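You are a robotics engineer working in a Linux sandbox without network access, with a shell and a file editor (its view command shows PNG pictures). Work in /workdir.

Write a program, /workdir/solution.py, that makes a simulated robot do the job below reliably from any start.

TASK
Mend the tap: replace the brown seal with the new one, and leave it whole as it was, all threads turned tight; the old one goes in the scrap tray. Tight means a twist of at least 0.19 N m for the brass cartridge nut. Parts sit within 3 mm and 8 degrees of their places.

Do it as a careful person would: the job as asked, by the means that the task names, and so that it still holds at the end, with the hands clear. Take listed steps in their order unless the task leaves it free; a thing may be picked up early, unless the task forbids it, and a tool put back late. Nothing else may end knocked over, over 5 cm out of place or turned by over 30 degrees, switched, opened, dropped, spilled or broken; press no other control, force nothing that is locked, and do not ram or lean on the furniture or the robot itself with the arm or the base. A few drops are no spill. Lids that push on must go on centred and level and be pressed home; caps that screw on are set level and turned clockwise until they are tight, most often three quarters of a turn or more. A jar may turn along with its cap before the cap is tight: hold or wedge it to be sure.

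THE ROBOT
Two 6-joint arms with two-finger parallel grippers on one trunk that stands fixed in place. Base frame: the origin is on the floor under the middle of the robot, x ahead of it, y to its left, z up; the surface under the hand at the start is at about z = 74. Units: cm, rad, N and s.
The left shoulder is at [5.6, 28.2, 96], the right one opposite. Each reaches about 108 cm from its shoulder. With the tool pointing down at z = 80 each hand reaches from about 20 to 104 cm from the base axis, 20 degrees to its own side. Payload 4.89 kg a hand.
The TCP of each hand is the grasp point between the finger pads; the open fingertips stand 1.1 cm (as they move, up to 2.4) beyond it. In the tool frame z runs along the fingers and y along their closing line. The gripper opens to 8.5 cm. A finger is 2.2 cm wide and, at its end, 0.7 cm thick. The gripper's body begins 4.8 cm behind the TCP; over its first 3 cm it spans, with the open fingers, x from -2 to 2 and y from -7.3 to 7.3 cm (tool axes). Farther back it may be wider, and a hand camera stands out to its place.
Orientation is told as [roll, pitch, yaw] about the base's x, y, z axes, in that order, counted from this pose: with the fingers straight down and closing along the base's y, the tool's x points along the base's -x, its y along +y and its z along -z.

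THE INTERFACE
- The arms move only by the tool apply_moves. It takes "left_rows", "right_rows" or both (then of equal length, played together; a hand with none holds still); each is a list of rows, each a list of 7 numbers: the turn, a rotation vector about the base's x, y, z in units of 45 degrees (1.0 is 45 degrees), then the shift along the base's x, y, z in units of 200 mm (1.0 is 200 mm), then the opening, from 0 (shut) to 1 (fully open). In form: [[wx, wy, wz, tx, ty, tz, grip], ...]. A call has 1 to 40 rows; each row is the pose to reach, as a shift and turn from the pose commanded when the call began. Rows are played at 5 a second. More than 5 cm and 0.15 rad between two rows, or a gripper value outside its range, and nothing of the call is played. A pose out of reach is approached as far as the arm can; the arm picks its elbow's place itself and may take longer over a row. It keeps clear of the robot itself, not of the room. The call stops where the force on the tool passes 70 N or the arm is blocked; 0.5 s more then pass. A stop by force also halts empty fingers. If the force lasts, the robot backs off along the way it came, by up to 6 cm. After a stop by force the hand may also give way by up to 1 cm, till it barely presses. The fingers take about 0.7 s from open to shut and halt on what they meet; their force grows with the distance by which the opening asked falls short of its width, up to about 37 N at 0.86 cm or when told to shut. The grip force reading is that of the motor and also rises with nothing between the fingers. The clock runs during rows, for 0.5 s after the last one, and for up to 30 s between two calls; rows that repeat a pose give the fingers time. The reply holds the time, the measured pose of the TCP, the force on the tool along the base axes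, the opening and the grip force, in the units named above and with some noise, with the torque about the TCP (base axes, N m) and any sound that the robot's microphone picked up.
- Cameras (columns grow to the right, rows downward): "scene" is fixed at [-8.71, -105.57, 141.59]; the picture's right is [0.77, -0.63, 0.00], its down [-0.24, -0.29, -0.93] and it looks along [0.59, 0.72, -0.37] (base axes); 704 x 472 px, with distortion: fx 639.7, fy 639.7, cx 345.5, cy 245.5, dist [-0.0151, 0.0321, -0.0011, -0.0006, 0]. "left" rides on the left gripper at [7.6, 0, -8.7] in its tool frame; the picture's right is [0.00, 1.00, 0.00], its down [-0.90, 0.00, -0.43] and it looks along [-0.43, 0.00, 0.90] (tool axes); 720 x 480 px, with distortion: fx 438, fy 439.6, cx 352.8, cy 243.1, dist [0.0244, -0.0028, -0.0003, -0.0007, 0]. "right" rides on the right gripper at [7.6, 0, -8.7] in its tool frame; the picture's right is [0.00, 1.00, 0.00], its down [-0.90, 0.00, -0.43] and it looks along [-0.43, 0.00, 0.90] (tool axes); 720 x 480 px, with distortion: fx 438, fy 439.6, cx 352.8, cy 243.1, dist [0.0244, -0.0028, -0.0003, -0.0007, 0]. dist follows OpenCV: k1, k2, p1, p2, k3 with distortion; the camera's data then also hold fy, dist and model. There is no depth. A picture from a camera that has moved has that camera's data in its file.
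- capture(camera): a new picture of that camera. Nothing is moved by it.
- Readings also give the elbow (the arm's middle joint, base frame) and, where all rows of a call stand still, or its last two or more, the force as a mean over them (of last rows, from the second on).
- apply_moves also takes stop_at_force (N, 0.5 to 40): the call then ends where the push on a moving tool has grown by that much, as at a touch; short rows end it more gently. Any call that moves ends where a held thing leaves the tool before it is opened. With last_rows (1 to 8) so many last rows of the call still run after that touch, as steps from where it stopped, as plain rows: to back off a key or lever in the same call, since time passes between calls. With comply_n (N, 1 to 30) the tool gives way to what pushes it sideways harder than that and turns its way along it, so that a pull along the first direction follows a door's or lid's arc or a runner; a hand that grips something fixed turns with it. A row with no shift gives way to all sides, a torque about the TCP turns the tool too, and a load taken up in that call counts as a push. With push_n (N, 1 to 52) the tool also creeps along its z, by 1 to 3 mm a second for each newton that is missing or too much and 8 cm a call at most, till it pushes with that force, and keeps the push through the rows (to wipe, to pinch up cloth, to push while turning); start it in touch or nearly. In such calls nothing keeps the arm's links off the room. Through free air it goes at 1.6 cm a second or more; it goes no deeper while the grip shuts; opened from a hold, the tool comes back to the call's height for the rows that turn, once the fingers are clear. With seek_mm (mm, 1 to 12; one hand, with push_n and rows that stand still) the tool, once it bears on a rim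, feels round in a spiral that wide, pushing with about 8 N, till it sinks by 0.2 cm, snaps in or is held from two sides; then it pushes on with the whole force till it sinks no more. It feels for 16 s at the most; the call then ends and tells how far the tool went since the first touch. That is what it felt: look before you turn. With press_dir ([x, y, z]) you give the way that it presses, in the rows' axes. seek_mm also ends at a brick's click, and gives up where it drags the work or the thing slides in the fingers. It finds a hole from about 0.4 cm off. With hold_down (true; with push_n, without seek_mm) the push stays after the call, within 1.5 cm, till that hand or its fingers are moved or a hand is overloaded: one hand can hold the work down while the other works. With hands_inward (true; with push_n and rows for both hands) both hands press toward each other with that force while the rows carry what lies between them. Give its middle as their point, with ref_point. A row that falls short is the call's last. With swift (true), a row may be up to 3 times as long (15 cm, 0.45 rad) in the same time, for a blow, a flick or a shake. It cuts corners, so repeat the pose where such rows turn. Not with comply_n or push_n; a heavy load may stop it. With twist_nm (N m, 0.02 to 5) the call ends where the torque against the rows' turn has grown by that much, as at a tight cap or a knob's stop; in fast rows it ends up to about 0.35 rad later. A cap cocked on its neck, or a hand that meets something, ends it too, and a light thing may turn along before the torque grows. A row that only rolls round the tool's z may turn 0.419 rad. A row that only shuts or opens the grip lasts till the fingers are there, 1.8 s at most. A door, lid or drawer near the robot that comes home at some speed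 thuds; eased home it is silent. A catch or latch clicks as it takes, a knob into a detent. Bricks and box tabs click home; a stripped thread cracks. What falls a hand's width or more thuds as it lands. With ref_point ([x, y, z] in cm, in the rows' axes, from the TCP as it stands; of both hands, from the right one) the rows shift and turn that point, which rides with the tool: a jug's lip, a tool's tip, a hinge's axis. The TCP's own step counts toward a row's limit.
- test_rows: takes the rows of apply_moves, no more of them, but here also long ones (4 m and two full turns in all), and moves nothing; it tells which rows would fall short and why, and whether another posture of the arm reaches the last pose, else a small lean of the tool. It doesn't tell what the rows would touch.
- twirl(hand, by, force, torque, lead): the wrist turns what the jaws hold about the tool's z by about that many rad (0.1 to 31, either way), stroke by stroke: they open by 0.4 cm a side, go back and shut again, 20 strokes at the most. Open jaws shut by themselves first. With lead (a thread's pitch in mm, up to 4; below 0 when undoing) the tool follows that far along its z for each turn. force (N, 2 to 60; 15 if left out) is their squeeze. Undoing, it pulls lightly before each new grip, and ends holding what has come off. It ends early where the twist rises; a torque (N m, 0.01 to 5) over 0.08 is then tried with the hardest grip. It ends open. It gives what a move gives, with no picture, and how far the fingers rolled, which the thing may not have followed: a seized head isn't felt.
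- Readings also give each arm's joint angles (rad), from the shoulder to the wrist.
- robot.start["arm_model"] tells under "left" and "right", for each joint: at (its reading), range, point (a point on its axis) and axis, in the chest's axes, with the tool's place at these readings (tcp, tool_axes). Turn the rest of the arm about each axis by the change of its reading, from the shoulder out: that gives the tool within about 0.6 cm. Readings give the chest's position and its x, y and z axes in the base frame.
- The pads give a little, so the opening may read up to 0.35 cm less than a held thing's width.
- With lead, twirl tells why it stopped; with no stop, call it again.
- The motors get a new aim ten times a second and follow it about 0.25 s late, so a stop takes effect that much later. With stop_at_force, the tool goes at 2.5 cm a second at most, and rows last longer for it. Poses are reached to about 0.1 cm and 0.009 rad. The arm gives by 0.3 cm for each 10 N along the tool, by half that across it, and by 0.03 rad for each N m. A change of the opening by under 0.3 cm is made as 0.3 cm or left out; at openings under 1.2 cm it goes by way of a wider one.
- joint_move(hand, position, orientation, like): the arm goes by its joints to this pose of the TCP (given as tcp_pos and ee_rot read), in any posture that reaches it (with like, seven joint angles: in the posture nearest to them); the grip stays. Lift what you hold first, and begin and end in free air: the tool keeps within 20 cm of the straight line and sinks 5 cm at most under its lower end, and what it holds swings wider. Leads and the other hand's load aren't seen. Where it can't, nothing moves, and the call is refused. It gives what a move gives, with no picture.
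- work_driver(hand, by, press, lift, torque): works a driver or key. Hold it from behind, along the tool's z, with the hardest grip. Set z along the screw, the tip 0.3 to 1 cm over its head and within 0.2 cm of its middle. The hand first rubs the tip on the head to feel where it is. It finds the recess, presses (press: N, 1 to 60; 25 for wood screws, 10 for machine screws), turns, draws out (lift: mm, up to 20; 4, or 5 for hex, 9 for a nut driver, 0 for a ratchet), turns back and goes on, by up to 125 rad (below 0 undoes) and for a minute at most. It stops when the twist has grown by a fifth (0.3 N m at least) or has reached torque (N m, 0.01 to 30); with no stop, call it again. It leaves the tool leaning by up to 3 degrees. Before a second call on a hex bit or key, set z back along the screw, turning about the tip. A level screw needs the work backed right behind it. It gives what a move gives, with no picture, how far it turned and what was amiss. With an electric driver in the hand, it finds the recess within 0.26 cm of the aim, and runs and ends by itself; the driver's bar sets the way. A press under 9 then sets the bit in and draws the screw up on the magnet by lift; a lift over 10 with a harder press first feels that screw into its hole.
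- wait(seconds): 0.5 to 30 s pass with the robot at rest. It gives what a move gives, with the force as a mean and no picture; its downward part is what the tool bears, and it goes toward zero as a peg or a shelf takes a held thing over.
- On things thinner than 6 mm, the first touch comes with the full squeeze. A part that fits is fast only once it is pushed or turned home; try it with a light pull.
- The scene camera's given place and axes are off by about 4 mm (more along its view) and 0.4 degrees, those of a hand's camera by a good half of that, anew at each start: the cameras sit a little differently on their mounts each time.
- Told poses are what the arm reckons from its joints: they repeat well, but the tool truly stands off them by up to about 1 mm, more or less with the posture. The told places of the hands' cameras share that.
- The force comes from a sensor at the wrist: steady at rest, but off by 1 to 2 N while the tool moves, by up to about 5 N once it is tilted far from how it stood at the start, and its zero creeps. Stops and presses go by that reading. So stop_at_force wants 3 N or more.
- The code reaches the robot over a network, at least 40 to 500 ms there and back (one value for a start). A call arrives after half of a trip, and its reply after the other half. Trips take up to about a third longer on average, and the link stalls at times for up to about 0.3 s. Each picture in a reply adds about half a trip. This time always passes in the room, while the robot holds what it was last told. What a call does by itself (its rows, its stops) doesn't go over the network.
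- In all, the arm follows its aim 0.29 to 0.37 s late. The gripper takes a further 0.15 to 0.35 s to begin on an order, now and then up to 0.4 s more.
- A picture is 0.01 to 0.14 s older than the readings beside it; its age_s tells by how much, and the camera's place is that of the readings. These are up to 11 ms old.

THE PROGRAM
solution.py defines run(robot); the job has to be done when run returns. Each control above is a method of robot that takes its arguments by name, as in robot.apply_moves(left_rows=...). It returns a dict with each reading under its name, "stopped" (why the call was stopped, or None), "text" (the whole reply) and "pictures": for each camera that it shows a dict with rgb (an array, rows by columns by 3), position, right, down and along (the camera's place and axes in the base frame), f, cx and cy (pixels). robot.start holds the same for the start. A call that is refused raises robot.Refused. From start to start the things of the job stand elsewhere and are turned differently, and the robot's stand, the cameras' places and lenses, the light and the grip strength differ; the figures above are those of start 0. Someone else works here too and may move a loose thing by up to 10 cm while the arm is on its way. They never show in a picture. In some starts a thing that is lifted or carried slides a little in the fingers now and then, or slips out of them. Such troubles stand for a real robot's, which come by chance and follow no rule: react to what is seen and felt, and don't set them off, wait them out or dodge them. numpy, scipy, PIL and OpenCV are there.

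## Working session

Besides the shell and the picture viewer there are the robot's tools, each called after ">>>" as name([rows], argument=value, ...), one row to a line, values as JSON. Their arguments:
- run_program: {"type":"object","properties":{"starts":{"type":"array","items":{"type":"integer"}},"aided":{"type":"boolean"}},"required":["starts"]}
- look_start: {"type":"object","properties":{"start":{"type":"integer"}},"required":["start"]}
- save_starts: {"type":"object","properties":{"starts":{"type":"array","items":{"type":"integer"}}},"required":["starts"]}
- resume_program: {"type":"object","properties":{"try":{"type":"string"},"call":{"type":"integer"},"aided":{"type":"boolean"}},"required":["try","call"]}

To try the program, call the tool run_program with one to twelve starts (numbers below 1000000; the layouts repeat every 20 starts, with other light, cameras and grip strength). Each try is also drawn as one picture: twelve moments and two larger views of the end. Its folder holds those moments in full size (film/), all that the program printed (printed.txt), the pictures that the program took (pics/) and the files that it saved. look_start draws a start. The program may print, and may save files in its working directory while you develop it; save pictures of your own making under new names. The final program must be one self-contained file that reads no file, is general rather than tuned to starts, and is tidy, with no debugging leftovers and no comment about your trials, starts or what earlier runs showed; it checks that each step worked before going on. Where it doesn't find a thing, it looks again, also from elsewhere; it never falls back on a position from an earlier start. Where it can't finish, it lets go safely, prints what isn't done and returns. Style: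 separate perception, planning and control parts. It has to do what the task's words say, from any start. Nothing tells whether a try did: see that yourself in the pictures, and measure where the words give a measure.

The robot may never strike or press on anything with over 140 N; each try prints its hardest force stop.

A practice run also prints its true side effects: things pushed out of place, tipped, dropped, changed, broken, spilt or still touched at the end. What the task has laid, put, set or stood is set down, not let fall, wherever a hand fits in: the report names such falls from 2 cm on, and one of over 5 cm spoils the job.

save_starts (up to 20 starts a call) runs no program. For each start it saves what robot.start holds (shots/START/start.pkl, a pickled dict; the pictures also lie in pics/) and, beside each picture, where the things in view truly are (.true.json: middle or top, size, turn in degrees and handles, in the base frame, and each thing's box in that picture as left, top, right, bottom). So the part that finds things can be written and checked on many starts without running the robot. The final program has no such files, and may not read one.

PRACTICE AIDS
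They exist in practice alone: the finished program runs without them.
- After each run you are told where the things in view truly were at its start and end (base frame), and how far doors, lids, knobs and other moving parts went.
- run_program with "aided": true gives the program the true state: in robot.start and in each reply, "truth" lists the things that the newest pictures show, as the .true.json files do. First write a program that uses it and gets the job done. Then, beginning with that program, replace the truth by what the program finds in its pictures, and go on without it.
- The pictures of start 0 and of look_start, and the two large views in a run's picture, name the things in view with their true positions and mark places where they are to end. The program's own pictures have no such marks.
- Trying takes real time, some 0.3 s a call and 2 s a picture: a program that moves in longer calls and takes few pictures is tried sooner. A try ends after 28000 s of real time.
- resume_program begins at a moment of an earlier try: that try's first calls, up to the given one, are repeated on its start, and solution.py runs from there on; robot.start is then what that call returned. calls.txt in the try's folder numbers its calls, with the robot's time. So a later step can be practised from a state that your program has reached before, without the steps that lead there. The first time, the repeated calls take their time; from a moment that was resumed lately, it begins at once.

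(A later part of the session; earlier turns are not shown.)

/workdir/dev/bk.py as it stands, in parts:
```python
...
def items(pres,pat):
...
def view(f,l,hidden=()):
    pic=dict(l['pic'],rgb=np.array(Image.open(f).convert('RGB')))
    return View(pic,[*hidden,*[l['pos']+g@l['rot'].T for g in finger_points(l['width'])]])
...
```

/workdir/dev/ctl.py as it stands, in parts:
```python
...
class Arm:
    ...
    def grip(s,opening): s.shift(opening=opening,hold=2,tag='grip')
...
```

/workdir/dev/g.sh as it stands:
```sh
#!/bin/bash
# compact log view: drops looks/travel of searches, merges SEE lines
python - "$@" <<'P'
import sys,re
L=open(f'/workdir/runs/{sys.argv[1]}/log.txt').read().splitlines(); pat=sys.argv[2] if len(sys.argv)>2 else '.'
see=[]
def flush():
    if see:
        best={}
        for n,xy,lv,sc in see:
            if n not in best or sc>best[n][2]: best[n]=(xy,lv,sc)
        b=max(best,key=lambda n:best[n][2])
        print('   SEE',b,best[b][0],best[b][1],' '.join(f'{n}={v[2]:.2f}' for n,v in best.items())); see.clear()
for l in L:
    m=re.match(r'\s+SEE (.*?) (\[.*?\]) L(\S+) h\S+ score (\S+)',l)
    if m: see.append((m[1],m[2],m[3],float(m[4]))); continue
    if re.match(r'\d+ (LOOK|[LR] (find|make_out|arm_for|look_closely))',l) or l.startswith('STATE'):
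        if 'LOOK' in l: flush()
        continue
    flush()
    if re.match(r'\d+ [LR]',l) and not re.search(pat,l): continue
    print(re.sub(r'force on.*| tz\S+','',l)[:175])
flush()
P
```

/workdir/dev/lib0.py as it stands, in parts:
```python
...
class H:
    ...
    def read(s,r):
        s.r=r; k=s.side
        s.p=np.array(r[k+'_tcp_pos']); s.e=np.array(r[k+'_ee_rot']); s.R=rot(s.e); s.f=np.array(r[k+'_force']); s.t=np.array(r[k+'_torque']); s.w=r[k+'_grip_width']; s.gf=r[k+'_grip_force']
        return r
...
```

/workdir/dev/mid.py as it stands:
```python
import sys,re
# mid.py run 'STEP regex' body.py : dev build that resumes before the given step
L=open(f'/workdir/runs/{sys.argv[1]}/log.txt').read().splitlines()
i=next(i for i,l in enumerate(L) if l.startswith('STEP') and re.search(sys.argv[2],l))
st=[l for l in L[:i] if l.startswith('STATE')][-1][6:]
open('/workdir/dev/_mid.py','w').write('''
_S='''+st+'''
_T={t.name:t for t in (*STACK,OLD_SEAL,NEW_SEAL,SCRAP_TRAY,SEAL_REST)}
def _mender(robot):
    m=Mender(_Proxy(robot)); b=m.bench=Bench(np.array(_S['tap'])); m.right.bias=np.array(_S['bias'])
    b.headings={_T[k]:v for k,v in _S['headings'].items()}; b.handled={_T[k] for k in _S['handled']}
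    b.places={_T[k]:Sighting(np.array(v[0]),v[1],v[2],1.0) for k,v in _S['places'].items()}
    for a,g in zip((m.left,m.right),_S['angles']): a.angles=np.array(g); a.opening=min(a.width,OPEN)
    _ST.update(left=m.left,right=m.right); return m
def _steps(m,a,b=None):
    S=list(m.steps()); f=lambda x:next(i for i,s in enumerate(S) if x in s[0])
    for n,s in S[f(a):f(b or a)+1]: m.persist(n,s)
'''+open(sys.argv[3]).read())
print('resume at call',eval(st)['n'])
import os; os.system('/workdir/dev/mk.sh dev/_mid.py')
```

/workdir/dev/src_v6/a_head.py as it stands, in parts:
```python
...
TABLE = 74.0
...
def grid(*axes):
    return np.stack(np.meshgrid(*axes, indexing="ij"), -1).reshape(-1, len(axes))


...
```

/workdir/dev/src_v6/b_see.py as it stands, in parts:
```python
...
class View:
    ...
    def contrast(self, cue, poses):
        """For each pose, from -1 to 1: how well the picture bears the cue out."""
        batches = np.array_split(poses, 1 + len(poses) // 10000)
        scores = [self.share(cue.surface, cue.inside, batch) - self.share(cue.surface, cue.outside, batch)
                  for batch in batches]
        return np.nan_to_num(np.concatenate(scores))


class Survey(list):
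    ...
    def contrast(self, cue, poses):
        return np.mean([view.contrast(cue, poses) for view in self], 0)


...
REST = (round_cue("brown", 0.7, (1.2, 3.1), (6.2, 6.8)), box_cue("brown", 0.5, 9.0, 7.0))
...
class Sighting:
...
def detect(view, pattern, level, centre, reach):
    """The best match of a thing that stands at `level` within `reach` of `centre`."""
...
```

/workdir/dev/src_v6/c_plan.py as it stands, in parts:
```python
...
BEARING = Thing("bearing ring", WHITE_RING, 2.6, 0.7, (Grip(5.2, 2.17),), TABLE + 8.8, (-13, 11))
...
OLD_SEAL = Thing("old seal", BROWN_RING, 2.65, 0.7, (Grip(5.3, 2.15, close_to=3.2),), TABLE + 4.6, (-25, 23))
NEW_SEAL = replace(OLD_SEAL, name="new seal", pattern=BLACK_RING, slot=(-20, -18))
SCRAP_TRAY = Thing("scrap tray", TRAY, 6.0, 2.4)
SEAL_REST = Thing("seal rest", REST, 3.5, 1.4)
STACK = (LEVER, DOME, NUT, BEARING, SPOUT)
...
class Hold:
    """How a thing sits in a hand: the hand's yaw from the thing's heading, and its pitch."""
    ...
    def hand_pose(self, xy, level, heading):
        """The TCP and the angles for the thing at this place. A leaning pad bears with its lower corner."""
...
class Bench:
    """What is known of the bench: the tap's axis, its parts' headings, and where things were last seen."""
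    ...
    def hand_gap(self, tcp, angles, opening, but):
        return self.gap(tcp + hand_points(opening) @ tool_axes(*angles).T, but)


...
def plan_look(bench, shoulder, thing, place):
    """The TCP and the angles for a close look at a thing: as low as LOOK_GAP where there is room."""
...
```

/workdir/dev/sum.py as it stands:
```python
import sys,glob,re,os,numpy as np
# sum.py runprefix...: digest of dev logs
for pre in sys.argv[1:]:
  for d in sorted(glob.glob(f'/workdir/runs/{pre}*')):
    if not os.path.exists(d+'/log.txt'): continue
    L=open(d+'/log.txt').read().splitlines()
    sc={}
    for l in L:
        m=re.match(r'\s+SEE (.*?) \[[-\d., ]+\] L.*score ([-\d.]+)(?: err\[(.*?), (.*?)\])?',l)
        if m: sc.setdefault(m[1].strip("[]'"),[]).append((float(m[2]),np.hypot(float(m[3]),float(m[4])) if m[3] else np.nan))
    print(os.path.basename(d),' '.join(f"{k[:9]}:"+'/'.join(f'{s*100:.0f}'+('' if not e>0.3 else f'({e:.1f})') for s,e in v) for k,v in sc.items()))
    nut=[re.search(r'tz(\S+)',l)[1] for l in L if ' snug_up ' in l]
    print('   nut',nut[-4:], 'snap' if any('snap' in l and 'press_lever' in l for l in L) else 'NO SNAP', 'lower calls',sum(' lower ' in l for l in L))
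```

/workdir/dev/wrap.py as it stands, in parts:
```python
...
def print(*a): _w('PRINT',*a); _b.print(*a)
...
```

```bash
cd /workdir; cat > /tmp/f.py <<'E'
exec(open('dev/bk.py').read().split("if __name__")[0])
L=[l for l in open('runs/064_start203/log.txt') if l.startswith('STATE')]
S=eval(L[-1][6:]); T={t.name:t for t in (*STACK,OLD_SEAL,NEW_SEAL,SCRAP_TRAY,SEAL_REST)}
b=Bench(np.array(S['tap'])); b.places={T[k]:Sighting(np.array(v[0]),v[1],v[2],1.0) for k,v in S['places'].items()}
sh=np.array([5.6,-28.2]); p=b.places[BEARING]
print({k.name:(v.xy-b.tap).round(1).tolist() for k,v in b.places.items()})
print('look',plan_look(b,sh,BEARING,p))
h=Hold(BEARING.grips[0])
for hd in np.pi+np.linspace(0,np.pi/2,4):
    tcp,a=h.hand_pose(p.xy,TABLE,hd); print(round(hd,2),round(b.hand_gap(tcp,a,h.grip.opening,BEARING),2))
E
python /tmp/f.py
```

```text
{'scrap tray': [3.3, 30.0], 'seal rest': [-9.4, -26.0], 'lever': [-18.9, -9.0], 'dome': [-16.9, 21.0], 'nut': [-23.0, 11.0], 'bearing ring': [-14.0, 10.0], 'old seal': [3.4, 29.0], 'spout': [0.0, 0.0]}
look (array([48.98,  8.99, 81.7 ]), (0.0, 0, 0))
3.14 1.58
3.67 1.31
4.19 -1.0
4.71 -0.72
```

```bash
cd /workdir; dev/g.sh 064_start217 '.' | sed -n '/STEP fit the new seal/,$p' | grep -v "new seal=0.[012]" | cut -c1-200 | head -70
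```

```text
STEP fit the new seal
   SEE seal rest [64.9, -31.34] 74.0 seal rest=0.78
   SEE new seal [64.86, -31.24] 75.4 new seal=1.00
151 R pick_new_seal 368.5 p[64.89, -31.33, 95.06] e[-0.0, -0.0, 0.0] f[0.2, -0.2, 0.2] a8.5 w8.5 g0.0 [64.9, -31.3, 75.7] T0 Y148 in[0.03, 0.09, 19.36]  
152 R pick_new_seal 373.7 p[64.45, -31.93, 95.01] e[-0.0, 0.71, -1.69] f[0.6, -0.1, -0.5] a7.0 w7.0 g0.0 [64.9, -31.3, 75.7] T0 Y148 in[-12.13, 0.4, 15.04]  
153 R pick_new_seal 375.8 p[64.36, -32.1, 94.99] e[-0.01, 0.9, -2.13] f[0.4, -0.8, -0.5] a7.0 w7.0 g0.1 [64.9, -31.3, 75.7] T0 Y148 in[-14.47, 0.13, 12.79]  
154 R pick_new_seal 378.4 p[64.38, -32.09, 81.48] e[-0.01, 0.9, -2.12] f[0.7, -0.9, 0.6] a7.0 w7.0 g0.0 [64.9, -31.3, 75.7] T0 Y148 in[-3.93, 0.06, 4.34]  
155 R pick_new_seal 382.0 p[64.35, -32.06, 76.96] e[-0.01, 0.9, -2.12] f[-0.1, -0.7, 0.2] a7.0 w7.0 g0.0 [64.9, -31.3, 75.7] T0 Y148 in[-0.4, 0.08, 1.52]  
156 R pick_new_seal 384.1 p[64.34, -32.07, 77.0] e[-0.01, 0.9, -2.12] f[0.4, -0.9, 2.0] a3.2 w3.33 g3.2 [64.9, -31.2, 75.7] T0 Y148 in[-0.37, 0.03, 1.62]  
157 R pick_new_seal 385.7 p[64.34, -32.07, 77.0] e[-0.01, 0.9, -2.12] f[0.2, -0.7, 2.1] a3.2 w3.33 g3.3 [64.9, -31.2, 75.7] T0 Y148 in[-0.37, 0.03, 1.62]  
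158 R pick_new_seal 387.8 p[64.3, -32.07, 78.45] e[-0.01, 0.9, -2.12] f[0.7, -0.8, -0.5] a3.2 w3.33 g3.5 [64.9, -31.2, 77.2] T0 Y148 in[-0.32, 0.06, 1.6]  
159 R fit_new_seal 390.2 p[64.31, -32.06, 94.97] e[-0.01, 0.9, -2.13] f[0.9, -0.9, -0.3] a3.2 w3.33 g3.5 [64.8, -31.2, 93.7] T0 Y148 in[-0.38, -0.03, 1.57]  
160 R fit_new_seal 392.1 p[66.23, -16.5, 94.97] e[-0.0, 0.89, -1.84] f[0.1, -0.5, -0.6] a3.2 w3.18 g0.1 [65.6, -26.3, 75.1] T163 Y24 in[-21.51, 1.99, 4.94] SR 6  held thing le
161 R fit_new_seal 394.3 p[66.22, -16.49, 94.99] e[-0.0, 0.9, -1.84] f[-0.3, -0.6, -0.7] a7.3 w7.35 g0.1 [65.6, -26.3, 75.1] T163 Y24 in[-21.55, 2.0, 4.88]  
PRINT Trying again to fit the new seal: it slipped out of the fingers.
   SEE seal rest [63.7, -31.74] 74.0 seal rest=0.50
   SEE seal rest [64.45, -32.33] 74.0 seal rest=0.40
   SEE seal rest [63.61, -31.65] 74.0 seal rest=0.56
   SEE seal rest [63.64, -31.68] 74.0 seal rest=0.53
173 R grip_seal_on_tap 417.2 p[63.57, -31.65, 94.98] e[0.0, 0.0, -0.0] f[0.0, -0.4, -0.6] a8.5 w8.5 g0.0 [65.6, -26.3, 75.1] T163 Y24 in[-2.08, 5.35, 19.87]  
174 R grip_seal_on_tap 422.4 p[67.97, -1.9, 95.06] e[0.0, 0.9, -1.57] f[0.3, -0.8, -0.7] a7.5 w7.53 g0.0 [65.6, -26.3, 75.1] T163 Y24 in[-30.83, -2.29, -6.62]  
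175 R grip_seal_on_tap 427.7 p[67.96, -1.89, 84.84] e[0.0, 0.9, -1.57] f[0.1, -0.2, -0.1] a7.5 w7.53 g0.1 [65.6, -26.3, 75.1] T163 Y24 in[-22.85, -2.28, -13.0]  
176 R grip_seal_on_tap 429.9 p[67.95, -1.9, 84.85] e[0.0, 0.9, -1.58] f[-2.5, -2.0, 0.0] a3.2 w4.09 g32.6 [65.6, -26.3, 75.1] T163 Y24 in[-22.85, -2.22, -12.99]  
177 R grip_seal_on_tap 433.1 p[67.96, -1.93, 84.85] e[-0.0, 0.9, -1.57] f[0.4, -0.6, -0.4] a7.5 w7.49 g0.1 [65.6, -26.3, 75.1] T163 Y24 in[-22.83, -2.31, -12.96]  
178 R grip_seal_on_tap 435.7 p[67.98, -1.93, 95.02] e[-0.0, 0.9, -1.57] f[0.5, -0.1, -0.7] a7.5 w7.49 g0.0 [65.6, -26.3, 75.1] T163 Y24 in[-30.78, -2.32, -6.62]  
179 R grip_seal_on_tap 437.0 p[67.98, -1.93, 95.01] e[-0.0, 0.9, -1.57] f[0.6, 0.0, -0.7] a7.5 w7.49 g0.0 [65.6, -26.3, 75.1] T163 Y24 in[-30.77, -2.32, -6.62]  
180 R grip_seal_on_tap 444.8 p[67.98, -1.92, 78.88] e[-0.0, 0.9, -1.57] f[0.3, -0.4, -0.1] a7.5 w7.49 g0.1 [65.6, -26.3, 75.1] T163 Y24 in[-18.17, -2.34, -16.69]  
181 R grip_seal_on_tap 446.9 p[67.96, -1.97, 78.88] e[-0.0, 0.9, -1.58] f[1.5, 1.1, 0.8] a3.2 w4.79 g37.7 [65.6, -26.3, 75.1] T163 Y24 in[-18.16, -2.27, -16.64]  
182 R grip_seal_on_tap 449.3 p[67.94, -2.02, 78.87] e[-0.0, 0.9, -1.58] f[0.8, 0.1, 0.0] a7.5 w7.49 g0.0 [65.6, -26.3, 75.1] T163 Y24 in[-18.12, -2.25, -16.61]  
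183 R grip_seal_on_tap 452.7 p[67.97, -1.95, 95.02] e[-0.0, 0.9, -1.58] f[0.5, -0.6, -0.5] a7.5 w7.49 g0.0 [65.6, -26.3, 75.1] T163 Y24 in[-30.78, -2.21, -6.55]  
   SEE new seal [65.46, -26.04] 75.4 new seal=0.47
   SEE new seal [65.61, -26.27] 74.5 new seal=0.63
   SEE new seal [65.92, -26.27] 74.0 new seal=0.92
193 R reach_for 473.1 p[65.61, -26.26, 95.0] e[-0.0, 0.0, 0.0] f[0.0, -0.8, 0.6] a8.5 w8.47 g0.0 [65.6, -26.3, 75.1] T163 Y24 in[0.01, -0.0, 19.9]  
194 R reach_for 475.9 p[65.9, -26.28, 95.0] e[0.0, 0.0, 0.94] f[-0.2, -0.6, 0.5] a7.3 w7.28 g0.0 [65.6, -26.3, 75.1] T163 Y24 in[0.19, 0.23, 19.9]  
195 R reach_for 478.6 p[65.92, -26.28, 80.67] e[0.0, 0.0, 0.94] f[0.0, -0.8, 0.7] a7.3 w7.28 g0.0 [65.6, -26.3, 75.1] T163 Y24 in[0.2, 0.25, 5.57]  
196 R reach_for 481.8 p[65.96, -26.28, 76.17] e[0.0, 0.0, 0.94] f[0.0, -0.9, 0.7] a7.3 w7.28 g0.1 [65.6, -26.3, 75.1] T163 Y24 in[0.23, 0.28, 1.07]  
197 R pick_anyhow 488.2 p[65.99, -26.27, 76.45] e[-0.01, 0.0, 0.94] f[1.4, -0.1, 6.1] a3.2 w5.77 g37.9 [65.7, -26.4, 75.1] T163 Y23 in[0.28, 0.17, 1.35]  
198 R pick_anyhow 489.7 p[65.99, -26.27, 76.45] e[-0.01, 0.0, 0.94] f[1.4, 0.1, 5.8] a3.2 w5.77 g37.5 [65.7, -26.4, 75.1] T162 Y23 in[0.28, 0.17, 1.35]  
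199 R lay_down 492.3 p[65.9, -26.27, 95.0] e[-0.0, 0.0, 0.94] f[0.0, -0.4, -0.3] a3.2 w5.39 g37.6 [65.8, -26.4, 93.7] T158 Y26 in[0.16, 0.01, 1.3]  
200 R lay_down 496.0 p[63.66, -31.64, 94.96] e[0.0, 0.0, -0.59] f[0.4, -0.3, 0.8] a3.2 w3.25 g0.1 [91.6, -112.0, 0.5] T177 Y-153 in[-68.03, -51.09, 94.46]  heard: thud, thud, 
201 R lay_down 498.2 p[63.63, -31.69, 94.96] e[0.0, 0.0, -0.59] f[0.6, 0.1, 1.0] a7.3 w7.35 g0.0 [91.6, -112.0, 0.3] T180 Y-153 in[-67.92, -51.17, 94.66]  
PRINT Trying again to fit the new seal: it slipped out of the fingers.
   SEE seal rest [72.48, -39.29] 74.0 seal rest=0.15
   SEE seal rest [72.34, -42.87] 74.0 seal rest=0.92
   SEE seal rest [72.51, -42.93] 74.0 seal rest=0.93
211 R grip_seal_on_tap 516.2 p[72.34, -42.87, 94.99] e[0.0, 0.0, 0.0] f[-0.2, -0.8, 0.2] a8.5 w8.5 g0.0 [91.6, -112.0, 0.3] T180 Y-153 in[-19.12, -69.17, 94.69]  
212 R grip_seal_on_tap 521.4 p[67.99, -1.93, 95.01] e[0.0, 0.9, -1.57] f[0.1, -1.1, -0.5] a7.5 w7.53 g0.0 [91.6, -112.0, 0.3] T180 Y-153 in[-142.55, 23.96, -27.35]  
213 R grip_seal_on_tap 526.7 p[68.0, -1.95, 84.8] e[0.0, 0.9, -1.57] f[0.5, -0.5, 0.7] a7.5 w7.53 g0.1 [91.6, -112.0, 0.3] T180 Y-153 in[-134.56, 23.76, -33.72]  
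214 R grip_seal_on_tap 528.9 p[67.98, -1.96, 84.8] e[0.0, 0.9, -1.57] f[-1.2, -2.5, 1.1] a3.2 w4.09 g31.3 [91.6, -112.0, 0.3] T180 Y-153 in[-134.59, 23.86, -33.5]  
215 R grip_seal_on_tap 530.8 p[67.97, -1.97, 84.79] e[0.0, 0.9, -1.57] f[0.6, -0.7, 0.5] a7.5 w7.49 g0.0 [91.6, -112.0, 0.3] T180 Y-153 in[-134.55, 23.94, -33.58]  
216 R grip_seal_on_tap 533.4 p[67.97, -1.99, 94.93] e[0.0, 0.9, -1.57] f[0.5, -0.2, -0.2] a7.5 w7.49 g0.1 [91.6, -112.0, 0.3] T180 Y-153 in[-142.5, 23.93, -27.12]  
217 R grip_seal_on_tap 534.8 p[67.97, -1.99, 94.92] e[0.0, 0.9, -1.57] f[0.6, -0.2, -0.3] a7.5 w7.49 g0.1 [91.6, -112.0, 0.3] T180 Y-153 in[-142.46, 23.82, -27.43]  
218 R grip_seal_on_tap 542.5 p[67.96, -1.9, 78.92] e[0.0, 0.9, -1.57] f[0.3, -0.3, 0.6] a7.5 w7.49 g0.2 [91.6, -112.0, 0.3] T180 Y-153 in[-129.98, 23.74, -37.45]  
219 R grip_seal_on_tap 544.7 p[67.94, -1.95, 78.92] e[0.0, 0.9, -1.57] f[0.7, -4.0, 1.0] a3.2 w4.79 g37.9 [91.6, -112.0, 0.3] T180 Y-153 in[-130.01, 23.87, -37.13]  
220 R grip_seal_on_tap 547.0 p[67.96, -2.03, 78.91] e[0.0, 0.9, -1.57] f[-0.2, -1.0, -0.2] a7.5 w7.49 g0.0 [91.6, -112.0, 0.3] T180 Y-153 in[-129.93, 24.07, -37.04]  
221 R grip_seal_on_tap 550.4 p[67.95, -1.93, 95.01] e[0.0, 0.9, -1.57] f[0.3, 0.0, -0.6] a7.5 w7.49 g0.2 [91.6, -112.0, 0.3] T180 Y-153 in[-142.64, 24.03, -26.84]  
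PRINT Trying again to fit the new seal: the new seal is nowhere to be seen.
   SEE seal rest [72.52, -42.93] 74.0 seal rest=0.95
267 R grip_seal_on_tap 657.6 p[72.53, -42.91, 95.05] e[0.0, 0.0, 0.0] f[0.2, -0.3, -0.4] a8.5 w8.47 g0.0 [91.6, -112.0, 0.3] T180 Y-153 in[-19.26, -69.09, 94.71]  
268 R grip_seal_on_tap 662.8 p[68.0, -1.92, 95.02] e[0.0, 0.9, -1.57] f[0.1, -0.6, 0.4] a7.5 w7.49 g0.0 [91.6, -112.0, 0.3] T180 Y-153 in[-142.65, 23.32, -27.45]  
269 R grip_seal_on_tap 668.1 p[67.98, -1.94, 84.77] e[0.0, 0.9, -1.57] f[0.5, -0.2, 0.4] a7.5 w7.49 g0.0 [91.6, -112.0, 0.3] T180 Y-153 in[-134.6, 23.37, -33.79]  
270 R grip_seal_on_tap 670.3 p[67.95, -1.96, 84.78] e[0.0, 0.9, -1.57] f[1.9, 1.7, 0.6] a3.2 w4.09 g32.9 [91.6, -112.0, 0.3] T180 Y-153 in[-134.57, 23.59, -33.76]  
271 R grip_seal_on_tap 672.4 p[67.95, -1.97, 84.78] e[0.0, 0.9, -1.57] f[0.1, -0.6, 0.3] a7.5 w7.49 g0.2 [91.6, -112.0, 0.3] T180 Y-153 in[-134.56, 23.59, -33.75]  
272 R grip_seal_on_tap 675.0 p[67.97, -1.98, 94.93] e[0.0, 0.9, -1.57] f[0.6, -0.2, -0.5] a7.5 w7.49 g0.1 [91.6, -112.0, 0.3] T180 Y-153 in[-142.51, 23.54, -27.44]  
273 R grip_seal_on_tap 676.3 p[67.96, -1.98, 94.92] e[0.0, 0.9, -1.57] f[0.5, -0.5, -0.7] a7.5 w7.49 g0.0 [91.6, -112.0, 0.3] T180 Y-153 in[-142.51, 23.55, -27.45]  
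274 R grip_seal_on_tap 684.1 p[67.98, -1.91, 78.96] e[0.0, 0.9, -1.57] f[-0.1, -0.5, 0.9] a7.5 w7.49 g0.0 [91.6, -112.0, 0.3] T180 Y-153 in[-130.04, 23.57, -37.41]  
275 R grip_seal_on_tap 686.3 p[67.95, -1.96, 78.95] e[0.0, 0.9, -1.57] f[-6.4, -7.6, 1.4] a3.2 w4.79 g38.0 [91.6, -112.0, 0.3] T180 Y-153 in[-130.04, 23.75, -37.13]  
276 R grip_seal_on_tap 688.9 p[67.96, -2.01, 78.93] e[0.0, 0.9, -1.57] f[0.2, -0.2, -0.2] a7.5 w7.49 g0.0 [91.6, -112.0, 0.3] T180 Y-153 in[-129.98, 23.85, -37.08]  
277 R grip_seal_on_tap 692.2 p[67.97, -1.92, 95.02] e[0.0, 0.9, -1.57] f[0.3, -1.1, -0.4] a7.5 w7.49 g0.1 [91.6, -112.0, 0.3] T180 Y-153 in[-142.63, 23.82, -27.14]  
```

```bash
cd /workdir; grep "SEE seal rest" runs/064_start217/log.txt | head -9; cat dev/mid2.py; python dev/m.py 064_start217 3 0.6 'new seal look_closely' >/dev/null; python - <<'E'
from PIL import Image
im=Image.open('/workdir/pics/a.png'); im.crop((0,0,1296,min(im.height,288*3))).save('/workdir/pics/a.png')
E
python dev/sum.py 064 | grep -v "^   nut" | cut -c1-330
```

```text
  SEE seal rest [64.86, -31.13] L74.0 h58.1 score 0.71 err[-0.04, 0.17] 0.1 T0 z74.7
  SEE seal rest [64.9, -31.34] L74.0 h-121.7 score 0.78 err[0.0, -0.04] 0.3 T0 z74.7
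  SEE seal rest [63.7, -31.74] L74.0 h-33.6 score 0.50 err[-1.2, -0.54] 88.4 T0 z74.7
  SEE seal rest [64.45, -32.33] L74.0 h-30.5 score 0.40 err[-0.45, -1.13] -88.5 T0 z74.7
  SEE seal rest [63.61, -31.65] L74.0 h-33.1 score 0.56 err[-1.29, -0.45] 88.9 T0 z74.7
  SEE seal rest [63.64, -31.68] L74.0 h146.2 score 0.53 err[-1.26, -0.48] 88.2 T0 z74.7
  SEE seal rest [72.48, -39.29] L74.0 h-75.3 score 0.15 err[-0.12, 3.71] 15.7 T0 z74.7
  SEE seal rest [72.34, -42.87] L74.0 h-91.4 score 0.92 err[-0.26, 0.13] -0.4 T0 z74.7
  SEE seal rest [72.51, -42.93] L74.0 h88.8 score 0.93 err[-0.09, 0.07] -0.2 T0 z74.7
import sys,os
# mid2.py run body.py : harness with the last STATE of a run
L=open(f'/workdir/runs/{sys.argv[1]}/log.txt').read().splitlines()
open('/tmp/_r_log','w')
import re
s=open('/workdir/dev/mid.py').read().replace("i=next(i for i,l in enumerate(L) if l.startswith('STEP') and re.search(sys.argv[2],l))","i=len(L)").replace('sys.argv[3]','sys.argv[2]')
exec(s)
064_start154 PLATE:66 lever:73/82/66/91 scrap tra:80(0.4)/99/99 seal rest:66(0.6)/72 old seal:84 new seal:100 spout:89 bearing r:98/99/98/99/98/99/98/98
064_start201 PLATE:68 lever:84/85/69/94 scrap tra:81/90/88 seal rest:77/82 old seal:81 new seal:100 spout:92/12(4.8)/18(17.1)/14(23.7)/73/94 spout@180:21/13/73 spout@90:8/26/17/17/27/30 J-spout:69/50/17(0.4) J-spout@1:52/53/16 J-spout@9:16/25/29/23/23/26 bearing r:98/98/98/98/98/98/98/97
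064_start202 PLATE:71 lever:70/86/74/91 scrap tra:39(1.9)/99(0.4)/99(0.4)/99(0.4) seal rest:85/79 old seal:77 new seal:100 spout:96 bearing r:100/100/100/100/100/100/100/100
064_start203 PLATE:53 lever:71/74/75/82 scrap tra:91(0.4)/99/99 seal rest:79/78 old seal:88 new seal:100 spout:88 bearing r:100/100/100/100/100/100/100/100
064_start205 PLATE:62 lever:68/74/53/88 scrap tra:84(0.5)/99/99 seal rest:84(0.3)/79 old seal:87 new seal:100 spout:84 bearing r:98/98/93/97/98/97/97/90/98/98/98/97/98/98/97/98
064_start206 PLATE:63 lever:80(0.4)/85/78(0.5)/92 scrap tra:83(0.7)/99/99 seal rest:84(0.3)/80 old seal:79 new seal:100 spout:96 bearing r:97/98/97/97/97/97/98/97
064_start208 PLATE:92 lever:77/78/79/83/0(39.3)/0(40.5)/0(41.8)/0(41.2)/0(39.8)/0(41.3)/0(42.7)/0(38.4)/0(44.0)/0(40.3)/0(38.1)/0(40.3)/0(38.6)/7(54.0)/0(48.9)/7(54.0)/0(38.8)/0(39.6)/0(38.4)/0(43.0)/0(29.6)/0(6.6)/86/80 scrap tra:21(4.6)/42/99/99/99 seal rest:78/83 lever@180:33/48/25/47/30/28/13/13/38/16/21/29/70 lever@90:30/39
064_start210 PLATE:66 lever:81(0.5)/81/72(0.6)/92 scrap tra:85(1.6)/99/99/99 seal rest:91(0.5)/83 old seal:74(0.5) new seal:100 spout:95 bearing r:97/97/97/97/98/97/97/97
064_start213 PLATE:73 lever:74/79/70/88 scrap tra:1(51.0)/31/0/44(3.8)/99(0.5)/99(0.4)/99(0.4) seal rest:83/79/92 old seal:85(0.4) new seal:100/100 spout:91 bearing r:100/100/100/100/100/100/100/100
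064_start215 PLATE:72 lever:85(0.3)/79(0.4)/87/96 scrap tra:81(0.4)/99/99 seal rest:76/80 old seal:81 new seal:100 spout:84 bearing r:99/99/99/99/99/99/99/99
064_start217 PLATE:70 lever:78/85/65/94 scrap tra:76(0.6)/99/99(0.3) seal rest:71/78/50(1.3)/40(1.2)/56(1.4)/53(1.3)/15(3.7)/92/93/95/96/96/96/95 old seal:81(0.4) new seal:100/47/63/92(0.3)/11(63.4)/0(81.2)/22(108.4)/19(109.9)/20(108.3)/15(117.4)/10(158.0)/14(113.2)/17(107.8)/22(109.4)/11(84.1)/27(108.9)/16(114.2)/17(111.2)/11(1
064_start219 PLATE:81 lever:86/86/74/88 scrap tra:30(7.0)/60/99/99/99 seal rest:77(0.5)/80 old seal:83(0.3) new seal:100 spout:93 bearing r:100/100/100/100/100/100/100/100
```

View /workdir/pics/a.png

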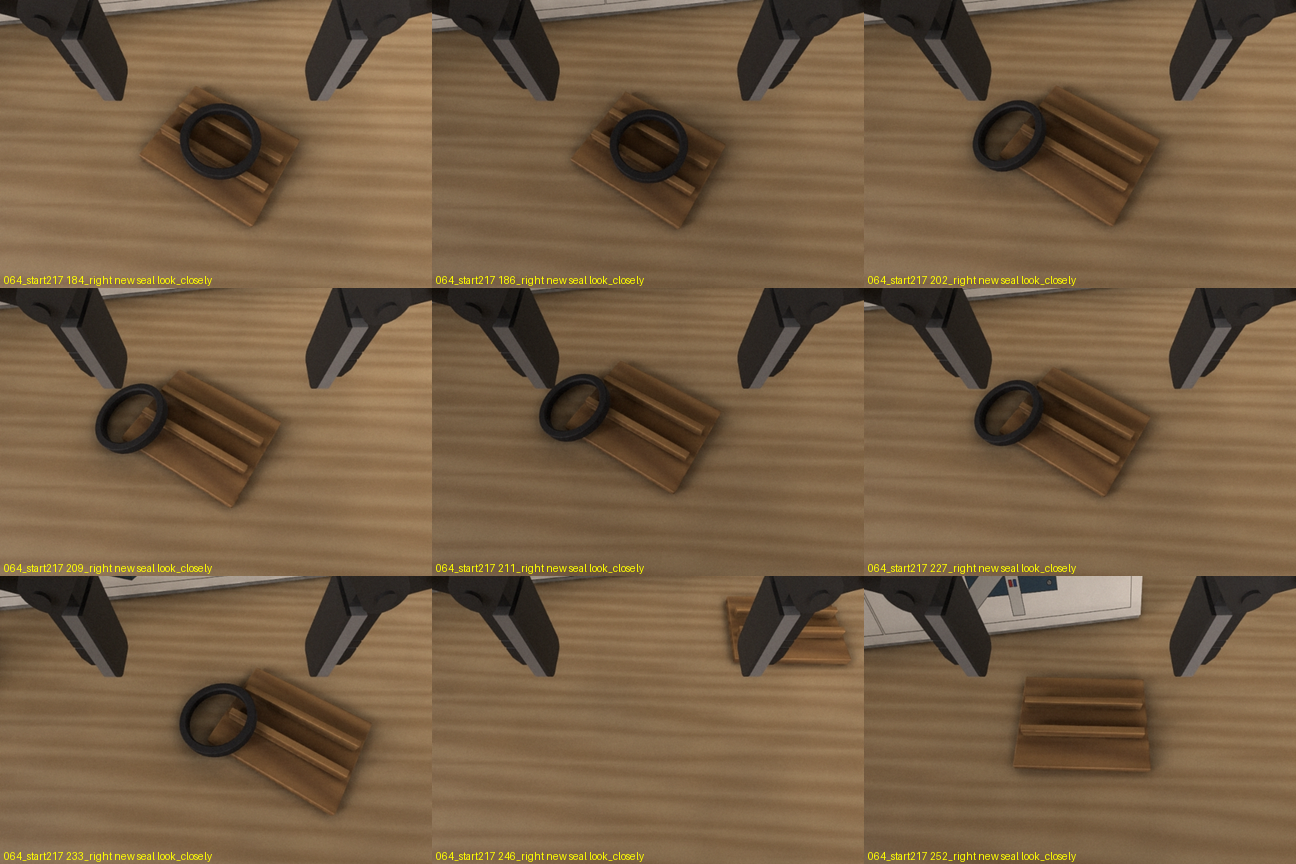

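```bash
cd /workdir; cat > /tmp/f.py <<'E'
exec(open('dev/bk.py').read().split("if __name__")[0])
for d,f,l in items(['064_start217'],'new seal look_closely')[2:7]:
    v=view(f,l); P=np.array([[64.9,-31.3,74,np.radians(58)]])+grid(np.linspace(-.4,.4,5),np.linspace(-.4,.4,5),[0],[0]); s=detect(v,REST,TABLE,np.array([64.9,-31.3]),11)
    sc=np.array([v.contrast(c,P) for c in REST]); q=np.array([[*s.xy,74,s.heading]])
    print(sc[:,sc.mean(0).argmax()].round(2),[v.contrast(c,q).round(2) for c in REST],round(np.degrees(s.heading)))
E
python /tmp/f.py; dev/g.sh 064_start208 'lay_down|pick_any|hand_over' | sed -n '/STEP take off the lever/,/STEP note/p' | cut -c1-170 | head -48
```

```text
[0.89 0.86] [array([0.89]), array([0.87])] -123
[0.89 0.85] [array([0.88]), array([0.86])] -122
[0.85 0.84] [array([0.85]), array([0.85])] -122
[0.89 0.85] [array([0.88]), array([0.86])] -122
[0.91 0.89] [array([0.9]), array([0.63])] -122
STEP take off the lever
   SEE lever [68.02, 8.88] 87.5 lever=0.83
PRINT Trying again to take off the lever: it slipped out of the fingers.
   SEE lever [66.87, 8.74] 87.5 lever=0.00
   SEE lever [67.73, 10.0] 87.5 lever=0.00
   SEE lever [69.39, 9.25] 87.5 lever=0.00
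   SEE lever [69.18, 8.08] 87.5 lever=0.00
   SEE lever [67.83, 7.65] 87.5 lever=0.00
   SEE lever@90 [63.18, 17.5] 74.5 lever=0.00 lever@180=0.33 lever@90=0.39
   SEE lever@180 [65.3, 19.41] 74.5 lever=0.00 lever@180=0.48 lever@90=0.29
   SEE J-lever@90 [61.26, 17.99] 75.2 J-lever=0.00 J-lever@180=0.22 J-lever@90=0.24
   SEE lever@180 [62.22, 13.3] 74.5 lever=0.00 lever@180=0.25 lever@90=0.16
   SEE lever@180 [67.12, 12.73] 74.5 lever=0.00 lever@180=0.47 lever@90=0.41
   SEE J-lever@90 [64.95, 9.79] 74.6 J-lever=0.00 J-lever@180=0.14 J-lever@90=0.17
   SEE lever@180 [64.32, 16.0] 74.5 lever=0.00 lever@180=0.30 lever@90=0.26
   SEE lever@180 [63.43, 14.26] 74.5 lever=0.00 lever@180=0.28 lever@90=0.28
   SEE lever@90 [50.95, 46.5] 74.5 lever=0.07 lever@180=0.13 lever@90=0.40
   SEE J-lever@90 [47.27, 50.98] 74.0 J-lever=0.00 J-lever@180=0.01 J-lever@90=0.02
   SEE lever@180 [64.85, 35.99] 74.5 lever=0.07 lever@180=0.13 lever@90=0.03
   SEE lever@180 [62.11, 15.12] 74.5 lever=0.00 lever@180=0.38 lever@90=0.23
   SEE J-lever@180 [62.41, 14.25] 74.0 J-lever=0.00 J-lever@180=0.18 J-lever@90=0.16
   SEE lever@90 [71.6, 16.64] 74.5 lever=0.00 lever@180=0.16 lever@90=0.23
   SEE lever@90 [71.43, 1.47] 74.5 lever=0.00 lever@180=0.21 lever@90=0.24
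   SEE lever@180 [63.11, 1.79] 74.5 lever=0.00 lever@180=0.29 lever@90=0.20
   SEE lever@180 [36.79, -6.29] 74.5 lever=0.00 lever@180=0.70 lever@90=0.42
   SEE J-lever@180 [36.89, -6.28] 74.0 J-lever=0.00 J-lever@180=0.71 J-lever@90=0.20
111 R pick_anyhow 270.9 p[32.89, -5.9, 76.52] e[-0.0, 0.0, -0.1] f[0.5, 0.5, 0.4] a0.0 w2.02 g30.6 [30.32, -5.66, 75.3] T180 Y-6 in[2.58, -0.02, 1.22]  
112 R hand_over 273.2 p[32.84, -5.88, 94.98] e[-0.0, 0.0, -0.1] f[-0.1, -1.3, -1.6] a0.0 w2.02 g29.3 [30.32, -5.56, 93.7] T180 Y-6 in[2.54, 0.07, 1.28]  
113 R hand_over 275.7 p[46.29, 1.93, 112.04] e[-0.0, 0.0, -0.79] f[-0.1, -0.4, -1.1] a0.0 w2.02 g29.2 [44.47, 3.73, 110.8] T180 Y-45 in[2.56, -0.02, 1.25]  
114 R hand_over 279.3 p[46.33, 1.96, 112.03] e[1.57, -0.0, -0.79] f[-1.4, -0.8, 0.3] a0.0 w2.02 g29.9 [44.4, 2.47, 112.0] T90 Y-3 in[1.72, -0.03, -1.0]  
115 L hand_over 284.0 p[59.37, 9.4, 111.99] e[-1.57, 0.0, -0.78] f[-0.1, 0.0, 3.7] a6.4 w6.44 g0.1 [44.96, 4.15, 112.0] T90 Y-34 in[6.48, 0.05, 13.9]  
116 L hand_over 286.6 p[50.98, 0.88, 111.99] e[-1.57, 0.0, -0.78] f[0.1, 0.1, 3.6] a6.4 w6.44 g0.0 [45.1, 4.33, 112.0] T90 Y-38 in[6.6, 0.01, 1.71]  
117 L hand_over 288.3 p[50.93, 0.94, 111.94] e[-1.57, 0.0, -0.78] f[-0.4, -0.1, 3.1] a0.0 w4.39 g29.5 [44.66, 1.01, 112.0] T90 Y23 in[4.48, -0.05, 4.38]  
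118 R hand_over 290.6 p[46.3, 1.96, 111.99] e[1.57, -0.0, -0.79] f[-0.6, -0.2, 0.9] a4.0 w4.03 g0.0 [44.79, 0.75, 112.0] T90 Y28 in[0.21, 0.0, -1.93]  
119 R hand_over 292.7 p[40.67, -3.71, 111.94] e[1.57, -0.0, -0.79] f[-0.5, -0.8, 1.6] a4.0 w4.03 g0.1 [44.79, 0.75, 112.0] T90 Y28 in[0.25, 0.08, 6.06]  
120 R hand_over 297.5 p[35.02, -9.33, 111.98] e[0.0, 0.0, 0.0] f[0.5, 0.3, 0.1] a4.0 w4.03 g0.1 [44.76, 0.8, 112.0] T90 Y27 in[-9.76, 10.11, -0.04]  
121 R hand_over 298.6 p[35.02, -9.34, 111.98] e[0.0, 0.0, 0.0] f[0.2, 0.1, 0.0] a4.0 w4.03 g0.0 [44.76, 0.8, 112.0] T90 Y27 in[-9.76, 10.12, -0.04]  
122 R hand_over 302.8 p[39.96, -55.05, 112.01] e[0.0, -0.0, 0.0] f[1.0, 0.1, 0.4] a8.5 w8.5 g0.0 [44.81, 0.7, 112.0] T90 Y29 in[-5.02, 55.74, 0.03]  
123 L lay_down 307.7 p[49.05, -0.14, 94.99] e[-0.0, -0.0, 0.0] f[-0.3, 0.2, 0.3] a0.0 w4.39 g30.1 [49.1, -0.1, 93.7] T0 Y-180 in[-0.04, 0.04, 1.29]  
124 L lay_down 310.0 p[49.06, -0.12, 81.49] e[-0.0, 0.0, 0.0] f[0.2, 0.0, 0.5] a0.0 w4.39 g29.7 [49.1, -0.1, 80.3] T0 Y-180 in[-0.04, 0.02, 1.19]  
125 L lay_down 314.4 p[49.11, -0.13, 76.53] e[-0.0, 0.0, 0.0] f[-0.2, 0.1, 0.9] a0.0 w4.39 g29.8 [49.1, -0.1, 75.3] T0 Y-180 in[0.01, 0.03, 1.23] SR 19  
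126 L lay_down 316.1 p[49.11, -0.13, 76.53] e[-0.0, 0.0, 0.0] f[0.0, -0.1, 0.3] a6.4 w6.44 g0.0 [49.1, -0.1, 75.3] T0 Y-180 in[0.01, 0.03, 1.23]  
127 L lay_down 317.5 p[49.07, -0.11, 82.54] e[-0.0, 0.0, 0.0] f[0.0, -0.1, -0.1] a6.4 w6.44 g0.0 [49.1, -0.1, 75.3] T0 Y-180 in[-0.03, 0.02, 7.24]  
   SEE J-lever [49.12, -0.25] 74.0 J-lever=0.78 J-lever@180=0.55 J-lever@90=0.33
STEP note how the spout stands
```

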